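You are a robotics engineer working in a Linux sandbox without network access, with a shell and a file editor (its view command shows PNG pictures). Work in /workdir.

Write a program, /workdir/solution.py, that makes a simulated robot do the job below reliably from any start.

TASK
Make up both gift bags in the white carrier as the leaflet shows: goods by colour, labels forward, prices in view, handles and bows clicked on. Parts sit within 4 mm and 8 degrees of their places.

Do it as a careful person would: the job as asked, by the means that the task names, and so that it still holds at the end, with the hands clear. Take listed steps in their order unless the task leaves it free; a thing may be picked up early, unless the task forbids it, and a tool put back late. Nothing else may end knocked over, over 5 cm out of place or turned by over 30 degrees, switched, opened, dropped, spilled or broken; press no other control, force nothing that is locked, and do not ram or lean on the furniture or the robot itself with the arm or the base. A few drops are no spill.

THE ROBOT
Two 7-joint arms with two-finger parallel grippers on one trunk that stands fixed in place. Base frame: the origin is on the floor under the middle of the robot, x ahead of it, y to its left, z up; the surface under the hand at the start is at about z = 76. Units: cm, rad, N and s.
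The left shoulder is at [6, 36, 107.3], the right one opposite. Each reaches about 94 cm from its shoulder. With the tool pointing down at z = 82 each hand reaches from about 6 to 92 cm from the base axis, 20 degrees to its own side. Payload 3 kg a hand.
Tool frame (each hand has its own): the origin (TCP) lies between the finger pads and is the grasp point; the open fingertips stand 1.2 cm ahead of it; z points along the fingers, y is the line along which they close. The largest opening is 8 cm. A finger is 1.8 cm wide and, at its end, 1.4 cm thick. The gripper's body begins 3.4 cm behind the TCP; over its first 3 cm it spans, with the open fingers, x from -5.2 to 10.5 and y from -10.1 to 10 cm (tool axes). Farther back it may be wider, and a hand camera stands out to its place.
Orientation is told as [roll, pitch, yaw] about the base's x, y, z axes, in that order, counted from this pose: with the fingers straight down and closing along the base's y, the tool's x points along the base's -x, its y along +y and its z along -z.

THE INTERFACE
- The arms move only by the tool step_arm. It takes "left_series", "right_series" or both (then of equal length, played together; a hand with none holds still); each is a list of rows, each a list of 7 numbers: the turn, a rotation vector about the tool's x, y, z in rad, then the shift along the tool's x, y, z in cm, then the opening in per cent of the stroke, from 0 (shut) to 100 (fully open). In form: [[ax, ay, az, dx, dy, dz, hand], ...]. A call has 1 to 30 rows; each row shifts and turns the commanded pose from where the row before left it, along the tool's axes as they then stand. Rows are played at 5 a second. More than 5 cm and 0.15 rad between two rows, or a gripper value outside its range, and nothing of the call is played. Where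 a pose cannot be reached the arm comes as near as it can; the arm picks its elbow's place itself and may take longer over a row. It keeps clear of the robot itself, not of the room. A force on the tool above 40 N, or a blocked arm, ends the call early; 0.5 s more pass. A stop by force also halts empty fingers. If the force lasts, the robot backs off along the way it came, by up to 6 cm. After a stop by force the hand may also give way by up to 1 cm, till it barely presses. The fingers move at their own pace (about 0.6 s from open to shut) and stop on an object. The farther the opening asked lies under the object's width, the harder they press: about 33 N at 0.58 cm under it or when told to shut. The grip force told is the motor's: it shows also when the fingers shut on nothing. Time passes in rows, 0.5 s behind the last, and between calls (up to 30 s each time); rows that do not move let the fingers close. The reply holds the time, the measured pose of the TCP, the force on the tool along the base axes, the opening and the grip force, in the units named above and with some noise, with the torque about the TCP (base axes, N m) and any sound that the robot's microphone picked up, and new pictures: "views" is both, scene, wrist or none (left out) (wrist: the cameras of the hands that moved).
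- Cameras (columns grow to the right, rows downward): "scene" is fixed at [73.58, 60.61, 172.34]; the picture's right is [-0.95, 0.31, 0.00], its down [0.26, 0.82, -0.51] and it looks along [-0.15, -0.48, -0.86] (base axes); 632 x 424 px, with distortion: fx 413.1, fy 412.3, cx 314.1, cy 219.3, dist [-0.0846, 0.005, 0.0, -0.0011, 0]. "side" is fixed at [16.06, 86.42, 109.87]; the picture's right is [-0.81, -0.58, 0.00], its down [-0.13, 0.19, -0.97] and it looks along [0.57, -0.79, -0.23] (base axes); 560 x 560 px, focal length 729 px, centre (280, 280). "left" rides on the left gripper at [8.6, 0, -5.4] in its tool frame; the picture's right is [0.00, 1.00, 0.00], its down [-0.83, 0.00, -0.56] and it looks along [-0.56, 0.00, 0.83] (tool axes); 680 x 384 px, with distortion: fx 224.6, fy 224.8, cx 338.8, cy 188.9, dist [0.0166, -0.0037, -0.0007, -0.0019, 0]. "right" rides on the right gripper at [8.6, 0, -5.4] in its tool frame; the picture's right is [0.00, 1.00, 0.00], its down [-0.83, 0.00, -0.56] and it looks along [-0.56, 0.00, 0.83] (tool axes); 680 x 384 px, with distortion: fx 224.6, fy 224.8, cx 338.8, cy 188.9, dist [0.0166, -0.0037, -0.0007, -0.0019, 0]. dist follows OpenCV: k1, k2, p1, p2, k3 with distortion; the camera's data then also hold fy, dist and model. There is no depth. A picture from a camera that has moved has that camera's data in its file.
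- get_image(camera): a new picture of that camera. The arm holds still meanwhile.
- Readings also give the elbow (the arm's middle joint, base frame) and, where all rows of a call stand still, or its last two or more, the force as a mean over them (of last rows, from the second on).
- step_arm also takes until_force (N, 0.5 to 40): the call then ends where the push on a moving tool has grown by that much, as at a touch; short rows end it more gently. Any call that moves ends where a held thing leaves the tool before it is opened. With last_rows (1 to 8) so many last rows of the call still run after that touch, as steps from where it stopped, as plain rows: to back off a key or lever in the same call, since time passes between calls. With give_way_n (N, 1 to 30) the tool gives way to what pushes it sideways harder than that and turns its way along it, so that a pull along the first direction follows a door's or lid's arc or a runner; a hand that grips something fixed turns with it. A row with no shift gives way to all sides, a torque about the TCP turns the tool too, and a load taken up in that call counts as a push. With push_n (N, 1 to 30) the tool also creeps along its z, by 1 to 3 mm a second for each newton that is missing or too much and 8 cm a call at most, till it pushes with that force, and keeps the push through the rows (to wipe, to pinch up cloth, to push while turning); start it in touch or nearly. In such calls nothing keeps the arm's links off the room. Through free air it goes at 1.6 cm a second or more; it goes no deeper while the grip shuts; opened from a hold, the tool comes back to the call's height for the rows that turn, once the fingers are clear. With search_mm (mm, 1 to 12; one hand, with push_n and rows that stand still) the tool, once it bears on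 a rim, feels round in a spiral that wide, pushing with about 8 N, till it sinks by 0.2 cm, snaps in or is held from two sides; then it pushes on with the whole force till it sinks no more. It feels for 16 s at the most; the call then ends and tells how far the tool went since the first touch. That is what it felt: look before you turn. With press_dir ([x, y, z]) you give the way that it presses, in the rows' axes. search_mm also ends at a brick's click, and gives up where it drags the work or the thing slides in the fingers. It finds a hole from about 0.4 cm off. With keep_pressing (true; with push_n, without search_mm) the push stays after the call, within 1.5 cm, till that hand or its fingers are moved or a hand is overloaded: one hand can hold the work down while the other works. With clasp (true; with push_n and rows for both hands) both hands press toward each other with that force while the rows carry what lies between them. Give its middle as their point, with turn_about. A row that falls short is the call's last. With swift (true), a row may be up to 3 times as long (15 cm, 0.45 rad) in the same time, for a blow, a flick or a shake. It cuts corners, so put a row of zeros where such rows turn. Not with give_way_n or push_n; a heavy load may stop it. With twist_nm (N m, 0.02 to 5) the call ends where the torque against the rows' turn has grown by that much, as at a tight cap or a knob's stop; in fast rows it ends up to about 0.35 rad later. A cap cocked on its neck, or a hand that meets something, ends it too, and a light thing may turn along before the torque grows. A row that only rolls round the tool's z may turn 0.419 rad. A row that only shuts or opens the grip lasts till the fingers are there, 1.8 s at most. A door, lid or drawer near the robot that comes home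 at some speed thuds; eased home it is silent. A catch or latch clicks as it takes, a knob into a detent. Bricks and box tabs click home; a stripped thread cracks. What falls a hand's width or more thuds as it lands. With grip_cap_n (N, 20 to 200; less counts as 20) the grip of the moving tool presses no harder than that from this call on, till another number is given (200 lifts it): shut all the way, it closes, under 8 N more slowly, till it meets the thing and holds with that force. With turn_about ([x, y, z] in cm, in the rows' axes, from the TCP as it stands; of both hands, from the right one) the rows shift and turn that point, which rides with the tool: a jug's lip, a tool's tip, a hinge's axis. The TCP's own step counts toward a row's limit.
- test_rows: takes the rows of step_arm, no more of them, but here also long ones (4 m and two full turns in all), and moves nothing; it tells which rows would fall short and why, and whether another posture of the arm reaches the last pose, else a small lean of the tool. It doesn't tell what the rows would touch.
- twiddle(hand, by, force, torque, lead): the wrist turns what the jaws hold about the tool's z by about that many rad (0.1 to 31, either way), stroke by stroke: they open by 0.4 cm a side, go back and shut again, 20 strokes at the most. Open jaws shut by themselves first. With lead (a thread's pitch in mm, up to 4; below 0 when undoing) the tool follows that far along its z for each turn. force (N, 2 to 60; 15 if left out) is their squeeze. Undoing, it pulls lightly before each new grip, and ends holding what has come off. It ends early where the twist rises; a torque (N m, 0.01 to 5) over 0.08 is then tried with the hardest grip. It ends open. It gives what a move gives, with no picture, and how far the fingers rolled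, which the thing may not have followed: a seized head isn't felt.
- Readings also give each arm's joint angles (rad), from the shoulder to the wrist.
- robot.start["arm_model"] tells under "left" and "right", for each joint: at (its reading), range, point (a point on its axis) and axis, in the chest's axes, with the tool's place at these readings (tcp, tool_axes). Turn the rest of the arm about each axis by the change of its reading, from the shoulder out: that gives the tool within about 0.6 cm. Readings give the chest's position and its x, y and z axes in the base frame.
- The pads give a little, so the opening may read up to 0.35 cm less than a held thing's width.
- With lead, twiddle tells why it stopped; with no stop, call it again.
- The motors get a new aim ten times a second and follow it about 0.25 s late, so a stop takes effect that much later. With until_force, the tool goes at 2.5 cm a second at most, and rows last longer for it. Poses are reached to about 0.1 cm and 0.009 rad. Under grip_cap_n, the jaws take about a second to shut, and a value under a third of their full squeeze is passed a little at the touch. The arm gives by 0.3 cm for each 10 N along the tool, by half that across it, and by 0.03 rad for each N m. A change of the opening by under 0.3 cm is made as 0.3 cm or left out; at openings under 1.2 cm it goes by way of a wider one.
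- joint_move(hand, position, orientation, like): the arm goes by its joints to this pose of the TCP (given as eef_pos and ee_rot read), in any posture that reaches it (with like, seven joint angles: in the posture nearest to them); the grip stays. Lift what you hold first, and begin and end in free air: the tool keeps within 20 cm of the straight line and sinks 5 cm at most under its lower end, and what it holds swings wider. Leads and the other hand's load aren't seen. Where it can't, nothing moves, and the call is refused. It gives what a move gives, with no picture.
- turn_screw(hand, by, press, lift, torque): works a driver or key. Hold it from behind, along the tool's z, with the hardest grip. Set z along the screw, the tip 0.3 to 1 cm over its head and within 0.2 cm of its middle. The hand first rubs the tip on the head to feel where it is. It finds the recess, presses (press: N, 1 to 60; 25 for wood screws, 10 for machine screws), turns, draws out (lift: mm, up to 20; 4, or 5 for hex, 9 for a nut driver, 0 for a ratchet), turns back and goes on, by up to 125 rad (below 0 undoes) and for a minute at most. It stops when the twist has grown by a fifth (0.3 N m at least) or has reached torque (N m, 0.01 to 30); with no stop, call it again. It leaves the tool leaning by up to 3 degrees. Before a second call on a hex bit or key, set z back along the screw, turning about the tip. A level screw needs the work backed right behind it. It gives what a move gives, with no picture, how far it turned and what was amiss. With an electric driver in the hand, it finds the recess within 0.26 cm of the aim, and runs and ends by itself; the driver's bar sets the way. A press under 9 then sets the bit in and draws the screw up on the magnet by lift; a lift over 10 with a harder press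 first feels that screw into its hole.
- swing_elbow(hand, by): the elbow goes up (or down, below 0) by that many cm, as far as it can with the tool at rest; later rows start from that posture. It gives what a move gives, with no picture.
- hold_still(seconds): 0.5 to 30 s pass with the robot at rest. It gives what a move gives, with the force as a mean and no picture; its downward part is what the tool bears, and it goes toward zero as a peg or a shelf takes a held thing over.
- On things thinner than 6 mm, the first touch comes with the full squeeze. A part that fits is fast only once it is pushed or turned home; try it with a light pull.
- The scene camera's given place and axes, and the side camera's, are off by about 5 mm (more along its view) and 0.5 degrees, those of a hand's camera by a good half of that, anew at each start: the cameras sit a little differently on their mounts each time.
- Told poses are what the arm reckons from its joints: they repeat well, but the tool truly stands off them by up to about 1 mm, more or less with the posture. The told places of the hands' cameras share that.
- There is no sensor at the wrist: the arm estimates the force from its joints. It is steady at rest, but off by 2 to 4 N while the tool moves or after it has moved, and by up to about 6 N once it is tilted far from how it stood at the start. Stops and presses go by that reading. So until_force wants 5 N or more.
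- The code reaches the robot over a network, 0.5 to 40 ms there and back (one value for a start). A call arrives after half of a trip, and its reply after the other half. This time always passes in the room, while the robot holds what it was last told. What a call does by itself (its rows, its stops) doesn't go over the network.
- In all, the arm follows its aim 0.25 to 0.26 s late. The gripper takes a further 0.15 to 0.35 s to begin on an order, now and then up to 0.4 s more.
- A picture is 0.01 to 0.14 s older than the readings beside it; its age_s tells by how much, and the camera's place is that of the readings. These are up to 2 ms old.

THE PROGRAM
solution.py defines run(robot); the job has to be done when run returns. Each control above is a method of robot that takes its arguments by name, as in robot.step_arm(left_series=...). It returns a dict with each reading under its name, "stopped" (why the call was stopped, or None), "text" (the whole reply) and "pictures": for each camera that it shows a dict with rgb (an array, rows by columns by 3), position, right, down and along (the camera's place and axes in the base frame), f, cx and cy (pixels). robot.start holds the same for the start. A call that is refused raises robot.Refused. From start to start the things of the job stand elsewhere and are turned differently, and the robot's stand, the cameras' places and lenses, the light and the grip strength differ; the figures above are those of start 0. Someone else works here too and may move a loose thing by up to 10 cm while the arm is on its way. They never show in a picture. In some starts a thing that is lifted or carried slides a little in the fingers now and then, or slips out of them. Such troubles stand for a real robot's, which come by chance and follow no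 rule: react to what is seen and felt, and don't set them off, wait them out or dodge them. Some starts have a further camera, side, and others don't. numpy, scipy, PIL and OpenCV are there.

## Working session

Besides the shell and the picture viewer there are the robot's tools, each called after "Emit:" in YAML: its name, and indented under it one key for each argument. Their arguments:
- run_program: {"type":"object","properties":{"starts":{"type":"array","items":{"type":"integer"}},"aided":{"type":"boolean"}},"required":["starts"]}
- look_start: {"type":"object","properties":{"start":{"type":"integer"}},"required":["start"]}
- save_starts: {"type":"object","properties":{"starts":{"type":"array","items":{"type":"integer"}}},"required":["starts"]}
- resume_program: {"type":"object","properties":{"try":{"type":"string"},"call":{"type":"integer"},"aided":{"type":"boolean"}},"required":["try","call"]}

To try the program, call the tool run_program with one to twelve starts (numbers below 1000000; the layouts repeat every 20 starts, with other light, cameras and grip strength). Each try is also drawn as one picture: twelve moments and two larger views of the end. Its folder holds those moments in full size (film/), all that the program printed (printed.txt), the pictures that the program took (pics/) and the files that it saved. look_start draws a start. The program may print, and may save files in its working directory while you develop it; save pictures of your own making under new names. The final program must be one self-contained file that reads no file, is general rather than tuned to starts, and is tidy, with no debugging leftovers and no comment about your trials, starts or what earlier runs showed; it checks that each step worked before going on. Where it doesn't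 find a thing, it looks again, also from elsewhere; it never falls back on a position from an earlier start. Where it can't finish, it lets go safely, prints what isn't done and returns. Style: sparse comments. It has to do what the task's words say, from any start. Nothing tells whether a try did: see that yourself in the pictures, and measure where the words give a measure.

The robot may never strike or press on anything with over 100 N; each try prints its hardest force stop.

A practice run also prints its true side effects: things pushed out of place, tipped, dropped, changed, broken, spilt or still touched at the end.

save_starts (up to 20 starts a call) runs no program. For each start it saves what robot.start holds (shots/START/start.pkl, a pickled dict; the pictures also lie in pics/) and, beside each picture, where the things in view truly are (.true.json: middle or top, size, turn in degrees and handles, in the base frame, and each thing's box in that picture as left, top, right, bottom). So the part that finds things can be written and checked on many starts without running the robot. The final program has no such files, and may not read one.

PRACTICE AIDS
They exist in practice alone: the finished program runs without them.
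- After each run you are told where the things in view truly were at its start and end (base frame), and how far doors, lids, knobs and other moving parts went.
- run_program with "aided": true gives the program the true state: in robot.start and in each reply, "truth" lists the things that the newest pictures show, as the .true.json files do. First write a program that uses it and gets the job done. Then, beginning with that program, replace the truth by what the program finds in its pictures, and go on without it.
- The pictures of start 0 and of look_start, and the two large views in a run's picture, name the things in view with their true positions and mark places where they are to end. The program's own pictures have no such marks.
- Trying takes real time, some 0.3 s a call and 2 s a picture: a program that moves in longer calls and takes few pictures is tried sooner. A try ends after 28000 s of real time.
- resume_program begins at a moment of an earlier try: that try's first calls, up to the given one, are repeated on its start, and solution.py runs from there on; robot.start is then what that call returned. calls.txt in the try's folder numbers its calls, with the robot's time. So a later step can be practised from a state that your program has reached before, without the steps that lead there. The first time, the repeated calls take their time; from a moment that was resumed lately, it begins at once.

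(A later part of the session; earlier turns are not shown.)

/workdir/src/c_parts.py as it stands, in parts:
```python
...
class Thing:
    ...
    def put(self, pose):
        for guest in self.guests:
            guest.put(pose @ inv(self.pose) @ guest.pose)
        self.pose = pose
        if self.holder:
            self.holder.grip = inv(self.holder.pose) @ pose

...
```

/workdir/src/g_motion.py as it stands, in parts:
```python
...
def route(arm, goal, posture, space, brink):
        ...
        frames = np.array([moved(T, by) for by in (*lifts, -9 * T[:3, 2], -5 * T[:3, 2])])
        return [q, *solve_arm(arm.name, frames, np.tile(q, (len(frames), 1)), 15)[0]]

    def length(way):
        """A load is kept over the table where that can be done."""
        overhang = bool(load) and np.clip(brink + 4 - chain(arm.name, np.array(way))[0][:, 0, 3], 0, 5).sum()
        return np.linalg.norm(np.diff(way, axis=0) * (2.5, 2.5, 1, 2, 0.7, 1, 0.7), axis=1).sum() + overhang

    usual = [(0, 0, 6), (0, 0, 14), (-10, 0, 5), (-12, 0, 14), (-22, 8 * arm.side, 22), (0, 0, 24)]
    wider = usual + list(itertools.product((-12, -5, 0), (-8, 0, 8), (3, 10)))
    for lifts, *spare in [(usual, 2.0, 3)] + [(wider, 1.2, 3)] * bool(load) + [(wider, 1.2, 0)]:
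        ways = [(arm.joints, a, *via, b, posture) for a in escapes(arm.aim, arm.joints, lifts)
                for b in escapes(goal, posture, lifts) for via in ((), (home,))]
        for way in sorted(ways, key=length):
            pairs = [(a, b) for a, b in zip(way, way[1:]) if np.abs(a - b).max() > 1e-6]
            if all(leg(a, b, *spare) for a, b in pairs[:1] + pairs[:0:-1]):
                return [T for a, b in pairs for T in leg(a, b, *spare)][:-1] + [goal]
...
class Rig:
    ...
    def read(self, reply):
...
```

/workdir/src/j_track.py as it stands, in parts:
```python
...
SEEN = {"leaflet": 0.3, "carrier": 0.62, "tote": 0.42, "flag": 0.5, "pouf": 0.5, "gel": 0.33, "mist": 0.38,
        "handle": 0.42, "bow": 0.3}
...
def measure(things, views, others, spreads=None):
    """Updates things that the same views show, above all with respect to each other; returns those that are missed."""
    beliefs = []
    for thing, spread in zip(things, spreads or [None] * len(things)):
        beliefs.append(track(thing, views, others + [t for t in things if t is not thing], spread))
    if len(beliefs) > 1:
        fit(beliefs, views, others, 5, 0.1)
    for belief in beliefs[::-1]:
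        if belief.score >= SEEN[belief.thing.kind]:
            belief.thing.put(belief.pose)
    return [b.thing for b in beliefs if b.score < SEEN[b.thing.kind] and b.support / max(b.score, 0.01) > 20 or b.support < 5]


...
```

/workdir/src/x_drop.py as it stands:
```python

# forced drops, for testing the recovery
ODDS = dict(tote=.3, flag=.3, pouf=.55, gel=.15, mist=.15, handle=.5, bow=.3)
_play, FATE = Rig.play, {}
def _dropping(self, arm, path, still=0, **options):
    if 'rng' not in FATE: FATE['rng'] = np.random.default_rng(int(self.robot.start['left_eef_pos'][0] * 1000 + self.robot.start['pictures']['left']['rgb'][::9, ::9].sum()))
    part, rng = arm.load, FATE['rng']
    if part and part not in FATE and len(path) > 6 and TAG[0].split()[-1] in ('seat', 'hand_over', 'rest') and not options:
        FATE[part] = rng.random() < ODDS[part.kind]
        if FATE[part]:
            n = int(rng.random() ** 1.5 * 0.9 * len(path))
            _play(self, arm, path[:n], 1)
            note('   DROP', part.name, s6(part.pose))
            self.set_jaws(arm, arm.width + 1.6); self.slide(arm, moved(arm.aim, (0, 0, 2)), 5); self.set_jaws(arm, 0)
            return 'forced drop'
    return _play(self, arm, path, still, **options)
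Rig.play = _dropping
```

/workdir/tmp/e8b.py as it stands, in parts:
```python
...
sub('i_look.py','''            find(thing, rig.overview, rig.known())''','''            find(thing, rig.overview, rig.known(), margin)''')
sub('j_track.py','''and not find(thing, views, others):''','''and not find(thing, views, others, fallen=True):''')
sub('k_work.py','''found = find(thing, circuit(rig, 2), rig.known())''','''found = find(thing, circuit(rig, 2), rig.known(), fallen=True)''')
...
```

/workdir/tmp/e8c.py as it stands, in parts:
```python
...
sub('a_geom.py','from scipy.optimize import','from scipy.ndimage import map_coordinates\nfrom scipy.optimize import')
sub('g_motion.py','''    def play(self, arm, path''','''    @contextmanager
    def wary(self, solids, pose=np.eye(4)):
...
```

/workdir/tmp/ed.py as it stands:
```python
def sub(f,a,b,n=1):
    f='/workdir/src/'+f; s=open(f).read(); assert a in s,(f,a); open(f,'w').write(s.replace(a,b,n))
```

```bash
cd /workdir && cat src/c_parts.py src/f_find.py
```

```text
# ---------------------------------------------------------------- the hand and the parts
# A part's frame has x to its right, y to its back and z up, from the middle of its foot.

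CAMERA = frame((8.6, 0, -5.4), np.array([[0, 1, 0], [-0.8264, 0, -0.5632], [-0.5632, 0, 0.8264]]).T)


def mirrored(levels):
    return [(x * a, y * b, z) for x, y, z in levels for a in (-1, 1) for b in (-1, 1)]


PALM = Shape([Solid(mirrored([(1.9, 10.2, -3.4), (3.2, 10.3, -8), (3.2, 10.3, -10.5)]), BULK),
              box((-5.3, 0), (-1.5, 1.5), (-9.5, -4.2)), box((8.75, 10.7), (-1.5, 1.5), (-8.1, -4.4)),
              rod((3, 0, -10), (9, 0, -7.2), 0.9, BULK, 6), lathe([(4.7, -10), (5.2, -29)], BULK, 8),
              rod((0, 0, -14), (-6.3, -6.3, -14), 3.2, BULK, 6)], step=1.3)


@lru_cache(None)
def fingers(opening):
    levels = ((0.9, 1.4, 1.2), (1.0, 1.55, -0.7), (1.05, 2.6, -2.6), (1.05, 2.6, -3.5))
    return Shape([Solid([(x, side * (opening / 2 + y), z) for half, thick, z in levels
                         for x in (-half, half) for y in (0, thick)], BULK) for side in (-1, 1)], step=0.4)


def oblong(xs, ys, z):
    return [(xs[0], ys[0], z), (xs[1], ys[0], z), (xs[1], ys[1], z), (xs[0], ys[1], z)]


def tote_shape():
    solids = [box((-6.45, 6.45), (-5.35, 5.35), (0, 0.2), TINT), box((-6.15, 6.15), (-5.05, 0.05), (0.2, 7), TINT),
              box((-6.15, 6.15), (0, 5.05), (0.2, 3.5), TINT)]
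    octagon = [(x - 2.6, y + 2.62, 3.5) for x, y in ((3.4, 1.15), (2.15, 2.4), (-2.15, 2.4), (-3.4, 1.15),
                                                     (-3.4, -1.15), (-2.15, -2.4), (2.15, -2.4), (3.4, -1.15))]
    marks = [mark(corners, EZ) for corners in (octagon, ring(3.65, 2.6, 3.5, 2.4, 40), oblong((2.75, 6.05), (-4.6, -4.2), 7),
                                               oblong((-6.1, 2.35), (-5, -0.25), 7))]
    for s in (-1, 1):
        for zs, look in (((8.85, 9.5), TINT), ((0.2, 8.85), CLEAR)):
            solids += [box((s * 6.15, s * 6.45), (-5.35, 5.35), zs, look), box((-6.45, 6.45), (s * 5.05, s * 5.35), zs, look)]
        solids.append(box((s * 6.44, s * 7.8), (-0.78, 0.78), (5.7, 9.15), TINT))
        marks.append(mark(ring(s * 7.1, 0, 9.15, 0.45, 10), EZ))
    return Shape(solids, marks)


def carrier_shape():
    solids = [box((-16.5, 16.5), (s * 5.62, s * 6.6), (0, 2.4), PLAIN) for s in (-1, 1)]
    solids += [box(xs, (-6.6, 6.6), (0, 2.4), PLAIN) for xs in ((-16.5, -15.52), (-2.1, 2.1), (15.52, 16.5))]
    return Shape(solids + [box((-16, 16), (-6, 6), (0, 0.95))], prints=[Print("carrier", 0.15, 2.25, flat(-6.6))], step=0.8)


def handle_shape():
    arc = [(2.6 + 4.5 * np.cos(a), 0, 11.6 + 4.5 * np.sin(a)) for a in np.linspace(0, np.pi / 2, 9)]
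    half = np.array([(7.1, 0, 0)] + arc)
    line = np.vstack([half, half[::-1] * (-1, 1, 1)])
    return Shape([rod(a, b, 0.3, TINT) for a, b in zip(line, line[1:])], step=0.4)


def gel_shape():
    prints = [Print(colour + " gel", 0.1, 11.8, wrapped(3.3, 2.25), colour) for colour in COLOURS]
    return Shape([lathe([(1.82, 13.9), (1.82, 16.85), (1.7, 17)], TINT),
                  lathe([(2.6, 0.2), (3.15, 1.1), (3.2, 2.0), (3.2, 11.2), (2.7, 12.7)], TINT, squash=0.675),
                  lathe([(2.7, 0), (3.3, 1), (3.3, 12), (2, 13.9)], CLEAR, 16, 0.69)],
                 prints=prints + [Print("gel back", 0.1, 7.8, wrapped(-3.3, -2.25))])


def mist_shape():
    return Shape([lathe([(2.15, 0.2), (2.15, 13.7)], TINT), lathe([(1.17, 15.0), (1.17, 16.65)], PLAIN),
                  lathe([(0.6, 17.2), (0.6, 18.7)], PLAIN, 16),
                  lathe([(2.25, 0), (2.25, 14.3), (1.6, 15)], CLEAR, 16), lathe([(1.6, 15), (1.6, 19.4)], CLEAR, 16)],
                 prints=[Print(colour + " mist", 0.1, 13.4, wrapped(2.25, 2.25), colour) for colour in COLOURS])


LEAF = [(-3.05, 1.4, 3), (-3.35, 1.3, 4), (-3.45, 1.3, 5), (-3.25, 1.3, 6), (-2.85, 1.3, 7), (-2.15, 1.4, 8), (-1.45, 1.2, 9)]


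def pouf_shape():
    rings = [ring(-0.05, 0.05, 4.52 + 4.45 * np.sin(a), 3.5 * np.cos(a) ** 0.89, 24, 0.6 / np.cos(a) ** 0.22)
             for a in np.linspace(-1.45, 1.45, 13)]
    leaf = [(x + dx, y, z) for x, _, z in LEAF[:5] + [(-3.05, 0, 8.8), (-1.25, 0, 9.5)] for dx in (-0.3, 0.3) for y in (0.6, 2)]
    return Shape([Solid(np.vstack(rings), TINT), Solid(leaf, BULK)])


def bow_shape():
    clip = [box((-0.9, 0.9), ys, zs, TINT) for ys, zs in (((-0.58, 0.58), (1.15, 2.7)), ((-0.58, -0.36), (0, 1.15)),
                                                          ((0.36, 0.58), (0, 1.15)))]
    lobes = [Solid(corners.reshape(-1, 3) * 0.04 - (4.5, 4.5, 0), TINT) for corners in pattern("bow")]
    return Shape(clip + lobes + [box((-0.5, 0.5), (-1.1, 0.6), (2.6, 3.7))], step=0.4)


def flag_shape():
    return Shape([box((-2.1, 2.1), (-0.1, 0.1), (5.5, 9.5), PLAIN), box((-1.5, 1.5), (-0.1, 0.1), (0, 5.5), PLAIN)],
                 prints=[Print("flag", 0.1, 9.3, flat(-0.1))], step=0.4)


def leaflet_shape():
    return Shape([Solid([(x, y, z) for x in (-21, 21) for y, z in ((0, 0), (7.4, 29.6), (11.5, 0))], BULK)],
                 prints=[Print("leaflet", 0.4, 30, flat(0, 14))], step=1.2)


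def tray_shape():
    solids = [box((-13.3, 13.3), (-12.5, 12.5), (0, 0.8), PLAIN)]
    for y in (-9.4, -1.8):
        solids += [box((4.3, 13.3), (y + s * 2.4, y + s * 2.7), (0.8, 3), PLAIN) for s in (-1, 1)]
        solids += [box(xs, (y - 2.7, y + 2.7), (0.8, 3), PLAIN) for xs in ((4.3, 4.6), (13, 13.3))]
    for y in (5.2, 10.7):
        solids.append(box((7.3, 11.7), (y - 0.65, y + 0.65), (0.8, 2.3), PLAIN))
    return Shape(solids, step=0.7)


def board_shape():
    solids = [box((-13, 13), (-14.75, 14.75), (0, 0.8), PLAIN)]
    solids += [box((x - 1, x + 1), (y - 1, y + 1), (0.8, 4.8), PLAIN) for x in (-7.1, 7.1) for y in (7, 12.5)]
    solids += [box((-9.7, -6.7), (y - 0.3, y + 0.3), (0.8, 2.7), PLAIN) for y in (-10.35, -2.85)]
    return Shape(solids, step=0.5)


SHAPES = {"tray": tray_shape(), "board": board_shape(), "leaflet": leaflet_shape(), "carrier": carrier_shape(),
          "tote": tote_shape(), "flag": flag_shape(), "pouf": pouf_shape(), "gel": gel_shape(), "mist": mist_shape(),
          "handle": handle_shape(), "bow": bow_shape()}
RIBBON = Shape([Solid(np.vstack([solid.corners for solid in SHAPES["bow"].solids[3:]]), BULK)])
FLAG_SLOTS, HANDLE_SLOTS = [shift(9.5, y, 0) for y in (5.2, 10.7)], [shift(0, y, 0) for y in (7, 12.5)]


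class Thing:
    """A thing on the table, in a hand (its holder) or in another thing (its host)."""

    def __init__(self, kind, colour=None, pose=None, shape=None):
        self.kind, self.colour, self.pose, self.shape = kind, colour, pose, shape or SHAPES[kind]
        self.name = f"{colour} {kind}" if colour else kind
        self.prints = [p for p in self.shape.prints if p.colour in (None, colour)]
        self.holder = self.host = self.origin = None
        self.guests, self.faced, self.placed = [], True, False

    @property
    def middle(self):
        return apply(self.pose, self.shape.middle)

    def put(self, pose):
        for guest in self.guests:
            guest.put(pose @ inv(self.pose) @ guest.pose)
        self.pose = pose
        if self.holder:
            self.holder.grip = inv(self.holder.pose) @ pose

    def squash(self, ratio):
        """A soft part gives along the line on which the fingers close, and springs back."""
        self.shape = SHAPES[self.kind]
        if self.kind in ("bow", "pouf") and ratio < 0.94:
            squeeze = inv(self.holder.grip) @ np.diag([1, ratio, 1, 1]) @ self.holder.grip
            self.shape = Shape([Solid(apply(squeeze, s.corners), s.look) for s in self.shape.solids], step=0.5)

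    def lodge(self, host):
        if self.host:
            self.host.guests.remove(self)
        self.host, self.placed = host, False
        if host:
            host.guests.append(self)


# ---------------------------------------------------------------- finding things anywhere on the table

AREA = np.array([(46, -64, TABLE + 0.2), (100, 64, TABLE + 21)])
VOXEL = 0.4
UPRIGHT, TUMBLED = (1, 1, 0.4, 0.3, 0.3, 10), (1, 1, 0.6, 10, 10, 10)


def on_plane(view, image, origin, across, down, size):
    """The picture laid out on a grid of points, with zero for those that the camera can't see."""
    H = view.K @ inv(view.pose)[:3] @ np.array([(*across, 0), (*down, 0), (*origin, 1)]).T
    laid = cv2.warpPerspective(image, H, size, flags=cv2.INTER_LINEAR | cv2.WARP_INVERSE_MAP)
    if H[2, 2] + min(0, H[2, 0] * size[0]) + min(0, H[2, 1] * size[1]) < 0:
        laid[H[2, 0] * np.arange(size[0]) + H[2, 1] * np.arange(size[1])[:, None] + H[2, 2] < 0] = 0
    return laid


def best_views(thing, pose, views, count=8):
    """The views that show most of a thing."""
    points = apply(pose, thing.shape.corners[::max(1, len(thing.shape.corners) // 12)])
    worth = np.array([v.shows(points).mean() / apart(v.pose, frame(points.mean(0)))[0] for v in views])
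    return [views[i] for i in np.argsort(-worth)[:count] if worth[i] > 0]


def refined(thing, pose, views, others, spread, reach=10):
    """The belief that a guessed pose leads to."""
    trial = Thing(thing.kind, thing.colour, pose)
    belief = Belief(trial, frame(trial.middle), spread)
    near = [t for t in others if np.linalg.norm(t.middle - trial.middle) < t.shape.radius + 22]
    views = best_views(thing, pose, views)
    if views:
        fit([belief], views, near, reach)
    return belief


def find_printed(thing, views, others):
    """The most likely belief about an upright thing whose flat print faces the robot."""
    level, yaws, step = {"leaflet": (TABLE, range(-18, 19, 6), 1.5), "carrier": (TABLE, range(-19, 20, 2), 0.5),
                         "flag": (TABLE + 0.8, range(-24, 25, 12), 0.5)}[thing.kind]
    own = thing.prints[0]
    small = cv2.resize(own.image, None, fx=0.5, fy=0.5, interpolation=cv2.INTER_AREA)
    m, span = own.MARGIN, int(62 / own.step / 2)
    corner = own.points[m:m + 2, m:m + 2].mean((0, 1))
    across, down = 2 * (own.points[m, m + 1] - own.points[m, m]), 2 * (own.points[m + 1, m] - own.points[m, m])
    size = small.shape[1] + 2 * span, small.shape[0] + 2
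    frames = [upright(x, 0, level, yaw - 90) for yaw in yaws for x in np.arange(50, 98, step)]
    scores = np.zeros((len(frames), 2 * span + 1))
    for view in views:
        image = cv2.GaussianBlur(view.pale, (0, 0), 1)
        for score, T in zip(scores, frames):
            if apply(inv(T), view.pose[:3, 3])[1] < corner[1] - 4:
                laid = on_plane(view, image, apply(T, corner - span * across - down), T[:3, :3] @ across, T[:3, :3] @ down, size)
                score += np.maximum(cv2.matchTemplate(laid, small, cv2.TM_CCOEFF_NORMED).max(0), 0) ** 4
    best = zip(*np.unravel_index(np.argsort(-scores, None)[:2000], scores.shape))
    poses = [frames[i] @ frame((j - span) * across) for i, j in best]
    poses = [T for T in poses if all(apart(T, t.pose)[0] > 2.5 for t in others if t.kind == thing.kind)]
    spread = (1, 1, 0.1, 0.3, 3 if thing.kind == "flag" else 0.3, 6)
    beliefs = [refined(thing, T, views, others, spread) for T in distinct(poses, (0, 0, 0), 3, 2.5)]
    for belief in beliefs:
        belief.score = sum(own.likeness(belief.pose, v) for v in views) / np.linalg.norm(stripes(own.image, 11))
    return max(beliefs, key=lambda b: b.score, default=None)


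def covered(view, bodies):
    mask = np.zeros(view.size[::-1], np.uint8)
    mask[-26:] = 1
    for shape, T in bodies:
        for solid in shape.solids:
            corners = apply(T, solid.corners)
            if solid.look != CLEAR and apply(inv(view.pose), corners)[:, 2].min() > 0.5:
                cv2.fillConvexPoly(mask, cv2.convexHull(view.project(corners).round().astype(np.int32)), 1)
    return cv2.dilate(mask, np.ones((5, 5)))


def occupancy(colour, views, others):
    """For each voxel over the table that no other thing fills, the share of the views in which it has this colour."""
    nx, ny, nz = ((AREA[1] - AREA[0]) / VOXEL).astype(int)
    sums = np.zeros((nz, nx, ny, 2), np.float32)
    for view in views:
        rgb = view.rgb
        own, rival = (cv2.dilate(tint(rgb, c), np.ones((2, 2))) for c in sorted(COLOURS, key=colour.__ne__))
        free = 1 - covered(view, [*view.screens, *((t.shape, t.pose) for t in others if t.colour)])
        image = np.dstack([own * free, (1 - 0.7 * rival) * free]).astype(np.float32)
        for k in range(nz):
            sums[k] += on_plane(view, image, AREA[0] + k * VOXEL * EZ, VOXEL * EY, VOXEL * EX, (ny, nx))
    volume = np.moveaxis(sums[..., 0] / (sums[..., 1] + 0.6), 0, -1)
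    cells = np.argwhere(volume > 0.15)
    for other in others:
        local = apply(inv(other.pose), AREA[0] + VOXEL * cells)
        near = np.nonzero(((local > other.shape.low - 0.4) & (local < other.shape.high + 0.4)).all(1))[0]
        volume[tuple(cells[near[other.shape.gap(local[near]) < (0.3 if other.colour else 0)]].T)] = 0
    return volume


@lru_cache(None)
def rests(kind):
    """The ways a part can stand, and those it can lie: its frames on a support."""
    lying = {"tote": [], "bow": [turn(EY, roll) @ turn(EX, tilt) @ turn(EZ, face) for roll in (-20, 0, 20)
                                 for tilt in (60, 82, 104) for face in (0, 180)]}.get(kind, [turn(EX, 90)])
    yaws = range(0, 360, {"tote": 6, "handle": 6}.get(kind, 15))
    return [[turn(EZ, yaw) @ shift(0, 0, -apply(tilt, SHAPES[kind].corners)[:, 2].min()) @ tilt for tilt in tilts for yaw in yaws]
            for tilts in ([np.eye(4)], lying) if tilts]


@lru_cache(None)
def probes(kind):
    """Points that must have the part's colour, the first being its anchor, and points round it that should not."""
    shape, random = SHAPES[kind], np.random.default_rng(0)
    tinted = Shape([s for s in shape.solids if s.look == TINT])
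    anchor, lowest = {"handle": ((0, 0, 16.1), 4), "tote": ((0, -5.2, 9.1), 8),
                      "gel": ((0, 0, 15.4), 10.5)}.get(kind, ((0, 0, 4.5), -1))
    points = random.uniform((*shape.low[:2] - 2, lowest), shape.high + 2, (30000, 3))
    gap = tinted.gap(points)
    return np.vstack([anchor, points[(gap > -0.4) & (gap < -0.05)][:120]]), points[(gap > 0.4) & (gap < 1)][:120]


def guesses(kind, frames, volume, anyhow=False):
    """Poses, sorted by how well the part fills a patch of its colour and no more; at the frames' heights, or anyhow."""
    core, shell = probes(kind)
    pad, poses, scores = 55, [], []
    wide = np.ascontiguousarray(np.pad(volume ** 2, pad))
    strides, wide = np.array(wide.strides) // wide.itemsize, wide.ravel()
    spots = [np.argwhere(layer > 0.45) for layer in np.moveaxis(volume, 2, 0)]
    fullest = np.c_[np.unravel_index(np.argsort(-volume, None)[:2500], volume.shape)]
    for T in frames:
        anchor = apply(T, core[0])
        inner, outer = (np.round((apply(T, p) - anchor) / VOXEL).astype(int) @ strides for p in (core, shell))
        heights = anchor[2] + np.array([0, 0.4, 0.8] + [-0.4, 1.3] * (kind == "bow")) - (AREA[0, 2] - TABLE)
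        cells = fullest if anyhow else np.vstack([np.c_[spots[k], np.full(len(spots[k]), k)]
                                                  for k in np.unique(np.round(heights / VOXEL).astype(int))])
        at = (cells + pad) @ strides
        for count, kept in ((16, 300), (None, 2 if anyhow else 12)):
            score = wide[at[:, None] + inner[:count]].mean(1) - 0.5 * wide[at[:, None] + outer[:count]].mean(1)
            order = np.argsort(-score)[:kept]
            cells, at, score = cells[order], at[order], score[order]
        poses += [moved(T, AREA[0] + VOXEL * cell - anchor) for cell in cells]
        scores += list(score)
    return [poses[i] for i in np.argsort(scores)[::-1]]


def distinct(poses, middle, count, far, wide=180):
    """The first poses that differ from each other by a distance or an angle."""
    poses, kept = np.array(poses).reshape(-1, 4, 4), []
    while len(poses) and len(kept) < count:
        kept.append(poses[0])
        away = np.linalg.norm((poses - poses[0]) @ np.r_[middle, 1], axis=1)
        poses = poses[(away > far) | (np.einsum("nij,ij->n", poses[:, :3, :3], poses[0, :3, :3]) < 1 + 2 * np.cos(np.radians(wide)))]
    return kept


def tumbled(kind, volume):
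    """Likely poses of a part that has fallen and may lean on anything, the best first."""
    (core, shell), random, found = probes(kind), np.random.default_rng(0), []
    turns = [frame((0, 0, 0), R) for R in Rotation.random(3000, random_state=0).as_matrix()]
    points, weights = np.vstack([core, shell]) - core[0], np.r_[[1 / len(core)] * len(core), [-0.5 / len(shell)] * len(shell)]
    for T in distinct(guesses(kind, turns, volume, True), core[0], 30, 1.5, 20):
        R, place = T[:3, :3], apply(T, core[0])
        for size in (1, 0.8, 0.6, 0.45, 0.3, 0.2):
            steps = np.vstack([np.zeros(6), random.normal(size=(120, 6)) * size])
            Rs, places = Rotation.from_rotvec(0.12 * steps[:, 3:]).as_matrix() @ R, place + 0.3 * steps[:, :3]
            cells = (Rs @ points.T + places[..., None] - AREA[0][:, None]) / VOXEL
            scores = map_coordinates(volume, cells.swapaxes(0, 1), order=1) ** 2 @ weights
            R, place = Rs[scores.argmax()], places[scores.argmax()]
        found.append((scores.max(), frame(place - R @ core[0], R)))
    return [T for _, T in sorted(found, key=lambda f: -f[0]) if apply(T, SHAPES[kind].corners)[:, 2].min() > TABLE - 1.2]


def find_tinted(thing, views, others, fallen):
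    """The most likely belief about a coloured part, wherever it stands or lies."""
    volume, middle = occupancy(thing.colour, views, others), thing.shape.middle
    families = [guesses(thing.kind, frames, volume) for frames in rests(thing.kind)]
    odd = distinct(tumbled(thing.kind, volume), middle, 6, 1.5, 15) if fallen else []
    refine = lambda poses: [refined(thing, T, views, others, spread_for(thing, T)) for T in poses]
    firsts = (8, 1.5, 15) if thing.kind == "tote" else (3, 2.5)
    best = max(refine(odd + [T for poses in families for T in distinct(poses, middle, *firsts)]),
               key=lambda b: b.score + 0.2 * (standing(b.pose) and thing.kind != "bow"), default=None)
    if best and thing.kind == "bow":
        near = [[T for T in poses if np.linalg.norm(apply(T - best.pose, middle)) < 2] for poses in families]
        best = max([best] + refine(distinct(near[0], middle, 2, 9, 25) + distinct(near[1], middle, 12, 9, 25)), key=lambda b: b.score)
    for angle in {"bow": (180, 180), "tote": (180,), "gel": (90, 45, -45)}.get(thing.kind, ()) if best else ():
        best = max([best] + refine([best.pose @ turn(EZ, angle)]), key=lambda b: b.score)
    return best


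def standing(pose):
    return pose[2, 2] > 0.98


def spread_for(thing, pose):
    return UPRIGHT if standing(pose) and thing.kind != "bow" else TUMBLED


def greenness(rgb):
    r, g, b = np.moveaxis(np.log(np.maximum(rgb, 0) + 0.03), -1, 0)
    return ramp(g - r, 0.03, 0.15) * ramp(g - b, 0.1, 0.3)


def face_evidence(thing, pose, views, bodies):
    """How well the views bear out which way a part faces."""
    if thing.kind == "pouf":
        leaf = apply(pose, LEAF)
        return sum(greenness(sample(v.rgb, v.project(leaf)[None])[0]) @ v.shows(leaf, bodies) for v in views) / 2
    return sum(p.likeness(pose, v, bodies, 4) for v in views for p in thing.prints)


def orient(thing, views, others):
    """Turns a bottle or pouf about its own axis to where its label or leaf shows, if it does."""
    views, bodies = best_views(thing, thing.pose, views, 6), [(t.shape, t.pose) for t in others if t.colour]
    if thing.kind == "pouf":
        turns = [turn(EZ, a) @ shift(0, 0, 4.5) @ turn(EY, b) @ shift(0, 0, -4.5) for a in (0, 180)
                 for b in ((0,) if standing(thing.pose) else (0, 180))]
    else:
        turns = [turn(EZ, a) for a in range(0, 360, 6)]
    evidence = np.array([face_evidence(thing, thing.pose @ T, views, bodies) for T in turns])
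    thing.faced = evidence.max() > 2
    if thing.faced:
        thing.put(thing.pose @ turns[evidence.argmax()])


SURE = {"leaflet": 0.8, "carrier": 0.6, "flag": 0.4, "tote": 0.35, "gel": 0.27, "mist": 0.3, "pouf": 0.62, "handle": 0.4, "bow": 0.42}


def find(thing, views, others, margin=0.0, fallen=False):
    """Searches the whole table for a thing; tells whether it was found."""
    belief = find_tinted(thing, views, others, fallen) if thing.colour else find_printed(thing, views, others)
    if belief is None or belief.score < SURE[thing.kind] + margin:
        return False
    thing.put(belief.pose)
    if thing.kind == "mist" and not standing(thing.pose):
        thing.put(thing.pose @ turn(EZ, heading(thing.pose[2, :2]) - 90))
        thing.faced = False
    elif thing.kind in ("gel", "mist", "pouf"):
        orient(thing, views, others)
        thing.put(refined(thing, thing.pose, views, others, spread_for(thing, thing.pose), 6).pose)
    if standing(thing.pose) and thing.pose[0, 1] * {"handle": 1, "mist": -(not thing.faced)}.get(thing.kind, 0) < 0:
        thing.put(thing.pose @ turn(EZ, 180))
    return True


def find_stand(kind, held, slots, views, others):
    """The board that things stand in, from where they are and where its slots lie."""
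    stand = Thing(kind)
    poses = [upright(*t.pose[:2, 3], TABLE, heading(t.pose[:3, 0])) @ inv(slot) for t in held for slot in slots]
    best = max((refined(stand, T, views, others, (1, 1, 0.1, 0.3, 0.3, 4), 12) for T in poses), key=lambda b: b.score, default=None)
    stand.pose = best.pose if best and best.score > 0.5 else None
    return stand


def colours_shown(leaflet, views):
    """The colours of the left and the right bag in the leaflet's first panel."""
    patch = [[(u + du, 0, 20 + dv) for du in (-1, 0, 1) for dv in (-1, 0, 1)] for u in (-16.5, -10.7)]
    points = apply(leaflet.pose @ turn(EX, -14), patch).reshape(-1, 3)
    lead = 0
    for view in views:
        rgb = sample(view.rgb, view.project(points)[None])[0]
        lead += ((tint(rgb, COLOURS[0]) - tint(rgb, COLOURS[1])) * view.shows(points)) @ np.repeat((1, -1), 9)
    return COLOURS if lead >= 0 else COLOURS[::-1]
```

```bash
cd /workdir && cat tmp/ed.py && cat src/d_sight.py && cat tmp/tr.py
```

```text
def sub(f,a,b,n=1):
    f='/workdir/src/'+f; s=open(f).read(); assert a in s,(f,a); open(f,'w').write(s.replace(a,b,n))


# ---------------------------------------------------------------- pictures

def ramp(x, low, high):
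    return np.clip((x - low) / (high - low), 0, 1)


def tint(rgb, colour):
    """How surely white-balanced pixels have this colour, from 0 to 1."""
    r, g, b = np.moveaxis(np.log(np.maximum(rgb, 0) + 0.03), -1, 0)
    if colour == "purple":
        return ramp(b - g, 0.08, 0.3) * ramp(b - r, -0.15, 0.0)
    return ramp(r - b, 0.55, 1.0) * ramp(g - b, 0.05, 0.2) * ramp(r - g, 0.2, 0.35)


def sample(image, pixels):
    flat = pixels.reshape(-1, pixels.shape[-2], 2).astype(np.float32)
    values = cv2.remap(image, flat, None, cv2.INTER_LINEAR, borderMode=cv2.BORDER_REPLICATE)
    return values.reshape(pixels.shape[:-1] + image.shape[2:])


class Lens:
    """What is learnt about one hand camera: how it truly sits, and what white looks like to it."""

    def __init__(self):
        self.fix, self.white = np.eye(4), np.array([200, 180, 160], np.float32)


class View:
    """An undistorted picture, with the bodies (shape, frame) of the robot that stood in the way."""

    def __init__(self, picture, lens, screens):
        self.K = np.array([[picture["f"], 0, picture["cx"]], [0, picture.get("fy", picture["f"]), picture["cy"]], [0, 0, 1]])
        self.size = np.array(picture["rgb"].shape[1::-1])
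        maps = cv2.initUndistortRectifyMap(self.K, np.array(picture.get("dist", np.zeros(5))), None, self.K,
                                           tuple(self.size), cv2.CV_32FC1)
        self.raw = cv2.remap(picture["rgb"], *maps, cv2.INTER_CUBIC, borderMode=cv2.BORDER_REPLICATE)
        U, _, V = np.linalg.svd(np.array([picture["right"], picture["down"], picture["along"]]).T)
        self.told, self.lens, self.screens = frame(picture["position"], U @ V), lens, screens

    @property
    def pose(self):
        return self.told @ self.lens.fix

    @property
    def rgb(self):
        return self.raw / self.lens.white

    @property
    def pale(self):
        return np.minimum.reduce(cv2.split(self.rgb))

    def project(self, points):
        local = apply(inv(self.pose), points)
        return local[..., :2] / np.maximum(local[..., 2:], 1e-3) * np.diag(self.K)[:2] + self.K[:2, 2]

    def rays(self, pixels):
        return unit(np.concatenate([(pixels - self.K[:2, 2]) / np.diag(self.K)[:2], np.ones_like(pixels[..., :1])], -1))

    def shows(self, points, bodies=(), grow=0.15):
        pixels = self.project(points)
        shown = ((pixels > 4) & (pixels < self.size - (5, 26))).all(1)
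        for shape, T in (*self.screens, *bodies):
            if shown.any():
                shown[shown] = ~shape.hides(T, self.pose[:3, 3], points[shown], grow)
        return shown


# ---------------------------------------------------------------- fitting shapes to pictures

def outline(shape, T, eye):
    """The edges of a shape that show from the eye: points, tangents, inward hints, looks, and which bound it."""
    e = shape.edges
    toward = apply(inv(T), eye) - e[:, :3]
    one, other = (toward * e[:, 6:9]).sum(1) > 0, (toward * e[:, 9:12]).sum(1) > 0
    bend = (e[:, 6:9] * e[:, 9:12]).sum(1)
    keep = (one != other) | (one & other & ((bend < 0.5) | (bend > 0.99995)))
    keep[keep] = ~shape.hides(T, eye, apply(T, e[keep, :3]), -0.03)
    e, R = e[keep], T[:3, :3].T
    return apply(T, e[:, :3]), e[:, 3:6] @ R, -(e[:, 6:9] + e[:, 9:12]) @ R, e[:, 12], (one != other)[keep]


def edge_cues(thing, T, view, bodies, reach):
    """For each edge point in view: the picture's normal there, and where and how strongly edges lie along it."""
    points, tangents, inward, looks, bounding = outline(thing.shape, T, view.pose[:3, 3])
    pixels = view.project(points)
    along = view.project(points + 0.01 * tangents) - pixels
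    keep = view.shows(points, bodies) & (np.linalg.norm(along, axis=1) > 1e-4 * view.K[0, 0] / 3)
    if keep.sum() < 3:
        return None
    points, pixels, along, looks, bounding = points[keep], pixels[keep], unit(along[keep]), looks[keep], bounding[keep]
    normals = along[:, ::-1] * (1, -1)
    inward = view.project(points + 0.01 * inward[keep]) - pixels
    normals *= np.where((normals * inward).sum(1, keepdims=True) > 0, -1, 1)
    steps = np.arange(-reach - 3, reach + 4.0)
    grid, rgb = pixels[:, None] + steps[:, None] * normals[:, None], view.rgb
    profile = sum(sample(rgb, grid + k * along[:, None]) for k in (-1.5, 0, 1.5)) / 3
    slope = np.linalg.norm(profile[:, 3:-1] - profile[:, 1:-3], axis=2)
    before, here, after = slope[:, :-2], slope[:, 1:-1], slope[:, 2:]
    peak = (here > before) & (here >= after)
    offsets = steps[3:-3] + 0.5 * (after - before) / np.maximum(2 * here - before - after, 1e-6) * peak
    contrast = here / (profile[:, 3:-3].mean(2) + 0.25)
    weights = peak * contrast ** 2 / (contrast ** 2 + 0.08 ** 2)
    if thing.colour and (looks == TINT).any():
        own = tint(profile, thing.colour)
        inside, outside = own[:, 1:-5], own[:, 6:]
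        gate = np.where(bounding[:, None], inside * (1 - 0.7 * outside), np.minimum(inside, outside) * 0.6)
        weights *= np.where(looks[:, None] == TINT, gate, 0.6)
    return points, pixels, normals, offsets, weights


def adjoint(T, centre):
    """Maps a small motion in the frame T to one in world axes about the centre."""
    R, A = T[:3, :3], np.zeros((6, 6))
    A[:3, :3], A[3:, 3:], A[:3, 3:] = R, R, np.cross(T[:3, 3] - centre, R.T).T
    return A


class Belief:
    """A frame that a thing is tied to, and how far (cm, degrees) it may be off along and about that frame's axes."""

    def __init__(self, thing, anchor, spread, start=None):
        self.thing, self.anchor, self.spread = thing, anchor, np.array(spread) * ([1] * 3 + [np.pi / 180] * 3)
        self.prior = self.pose = thing.pose if start is None else start
        self.score = self.support = 0.0


def fit(beliefs, views, others=(), reach=12, play=0.04):
    """Moves the beliefs, and each camera a little, till the things' edges and prints meet those in the views."""
    centre, n = beliefs[0].thing.middle, len(beliefs)
    about = lambda x: shift(*centre) @ twist(x) @ shift(*-centre)
    drift = np.zeros((len(views), 6))
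    for blur in [b for b in (reach / 2.5, reach / 6) if b > 1.5] + [1.2]:
        cues = []
        for i, belief in enumerate(beliefs):
            bodies = [(t.shape, t.pose) for t in others] + [(b.thing.shape, b.pose) for b in beliefs if b is not belief]
            for j, view in enumerate(views):
                T = about(-drift[j]) @ belief.pose
                for cue in (edge_cues(belief.thing, T, view, bodies, int(2.5 * blur + 1)),
                            *(p.cues(T, view, bodies, 2.5 * blur + 1) for p in belief.thing.prints)):
                    if cue is not None:
                        cues.append((i, j, apply(inv(T), cue[0]), *cue[1:]))
        for sigma in blur * np.array([1, 1, 0.85, 0.7, 0.6, 0.5]):
            H, g, tally = np.zeros((6 * (n + len(views)),) * 2), np.zeros(6 * (n + len(views))), np.zeros((n, 2))
            for i, j, local, pixels, normals, offsets, weights in cues:
                view, points = views[j], apply(about(-drift[j]) @ beliefs[i].pose, local)
                now, C = view.project(points), view.pose
                miss = offsets - ((now - pixels) * normals).sum(1, keepdims=True)
                odds = weights * np.exp(-0.5 * (miss / sigma) ** 2)
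                total = odds.sum(1)
                trust, miss = total / (total + 0.1), (odds * miss).sum(1) / (total + 1e-9)
                pull = np.c_[normals * view.K[0, 0], -(normals * (now - view.K[:2, 2])).sum(1)] @ C[:3, :3].T
                pull /= ((points - C[:3, 3]) @ C[:3, 2])[:, None]
                J = np.c_[pull, np.cross(points - centre, pull)]
                w = trust * min(1, 120 / len(points)) / (0.7 + 0.3 * sigma) ** 2
                rows = np.r_[6 * i:6 * i + 6, 6 * (n + j):6 * (n + j) + 6]
                J = np.c_[J, -J]
                H[np.ix_(rows, rows)] += J.T @ (J * w[:, None])
                g[rows] += J.T @ (w * miss)
                tally[i] += np.minimum(total / 0.25, 1).sum(), len(points)
            ties = [(b.anchor, b.spread, shift(*-centre) @ b.pose @ inv(b.prior) @ shift(*centre)) for b in beliefs]
            ties += [(v.pose, np.array([play] * 3 + [0.001] * 3), twist(x)) for v, x in zip(views, drift)]
            for k, (anchor, spread, gone) in enumerate(ties):
                W = np.linalg.inv(adjoint(anchor, centre)) / spread[:, None]
                H[6 * k:6 * k + 6, 6 * k:6 * k + 6] += W.T @ W
                g[6 * k:6 * k + 6] -= W.T @ W @ np.r_[gone[:3, 3], rotvec(gone)]
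            step = np.linalg.solve(H, g).reshape(-1, 6)
            drift += step[n:]
            for belief, x, (met, seen) in zip(beliefs, step, tally):
                belief.pose, belief.score, belief.support = about(x) @ belief.pose, met / max(seen, 10), met
    return drift
import sys,re,glob
# tr.py RUN START [from-regex [to-regex]] [-v]
a=[x for x in sys.argv[1:] if x[:1]!='-']; v='-v' in sys.argv; q='-q' in sys.argv
L=open('/workdir/runs/%03d_start%s/trace.txt'%(int(a[0]),a[1])).read().split('\n')
i=next((k for k,l in enumerate(L) if re.search(a[2] if len(a)>2 else 'INSTALL',l)),0)
j=next((k for k,l in enumerate(L) if k>i and len(a)>3 and re.search(a[3],l)),len(L))
for l in L[i:j]:
    l=re.sub(r"(left|right) joints allow a turn about the tool's z of: \[[^\]]*\]( / )?",'',l)
    l=re.sub(r"stopped in row (\d+) \(\w+ hand\): the force on the tool changed by as much as was asked",r'TOUCH r\1',l).replace("'until_force': ",'uf').replace('tilt ','t')
    l=l.replace("; the commanded pose now lies on the row's line, as far along as the tool got",'')
    l=re.sub(r'(?<=\S) +',' ',l).replace('[ ','[')
    if not v and l.startswith('  #') and ('view' in l or 1) and not re.search(r'TOUCH|stop|click|thud|sound|push_n|short|left the|\] w [\d.]+ \S',l): continue
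    if q and (l.startswith('    fit') or l.startswith('checkpoint')): continue
    print(l[:330])
```

```bash
cd /workdir && export OMP_NUM_THREADS=1 OPENBLAS_NUM_THREADS=1 && python - <<'E'
exec(open('tmp/ed.py').read())
sub('j_track.py','''    for belief in beliefs[::-1]:
        if belief.score >= SEEN[belief.thing.kind]:
            belief.thing.put(belief.pose)
    return [b.thing for b in beliefs if b.score < SEEN[b.thing.kind] and b.support / max(b.score, 0.01) > 20 or b.support < 5]
''','''    missed = []
    for belief in beliefs[::-1]:
        seen = belief.score >= SEEN[belief.thing.kind] * (0.85 if belief.thing.holder else 1)
        if seen:
            belief.thing.put(belief.pose)
        if not seen and belief.support > 20 * belief.score or belief.support < 5:
            missed.append(belief.thing)
    return missed[::-1]
''')
sub('g_motion.py','(-22, 8 * arm.side, 22), (0, 0, 24)]','(-22, 8 * arm.side, 22), (0, 0, 19), (0, 0, 24)]')
E
./build.sh dev src/x_drop.py && ls runs | tail -20 && du -sh runs && df -h . | tail -1
```

```text
2374 solution.py
017_start40
017_start43
017_start48
017_start52
018_start60
018_start63
018_start65
018_start79
019_start81
019_start82
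019_start84
019_start86
019_start87
019_start88
019_start91
019_start92
019_start94
019_start96
019_start97
019_start98
2.5G	runs
/dev/vda        252G  4.4G   77G   6% /
```

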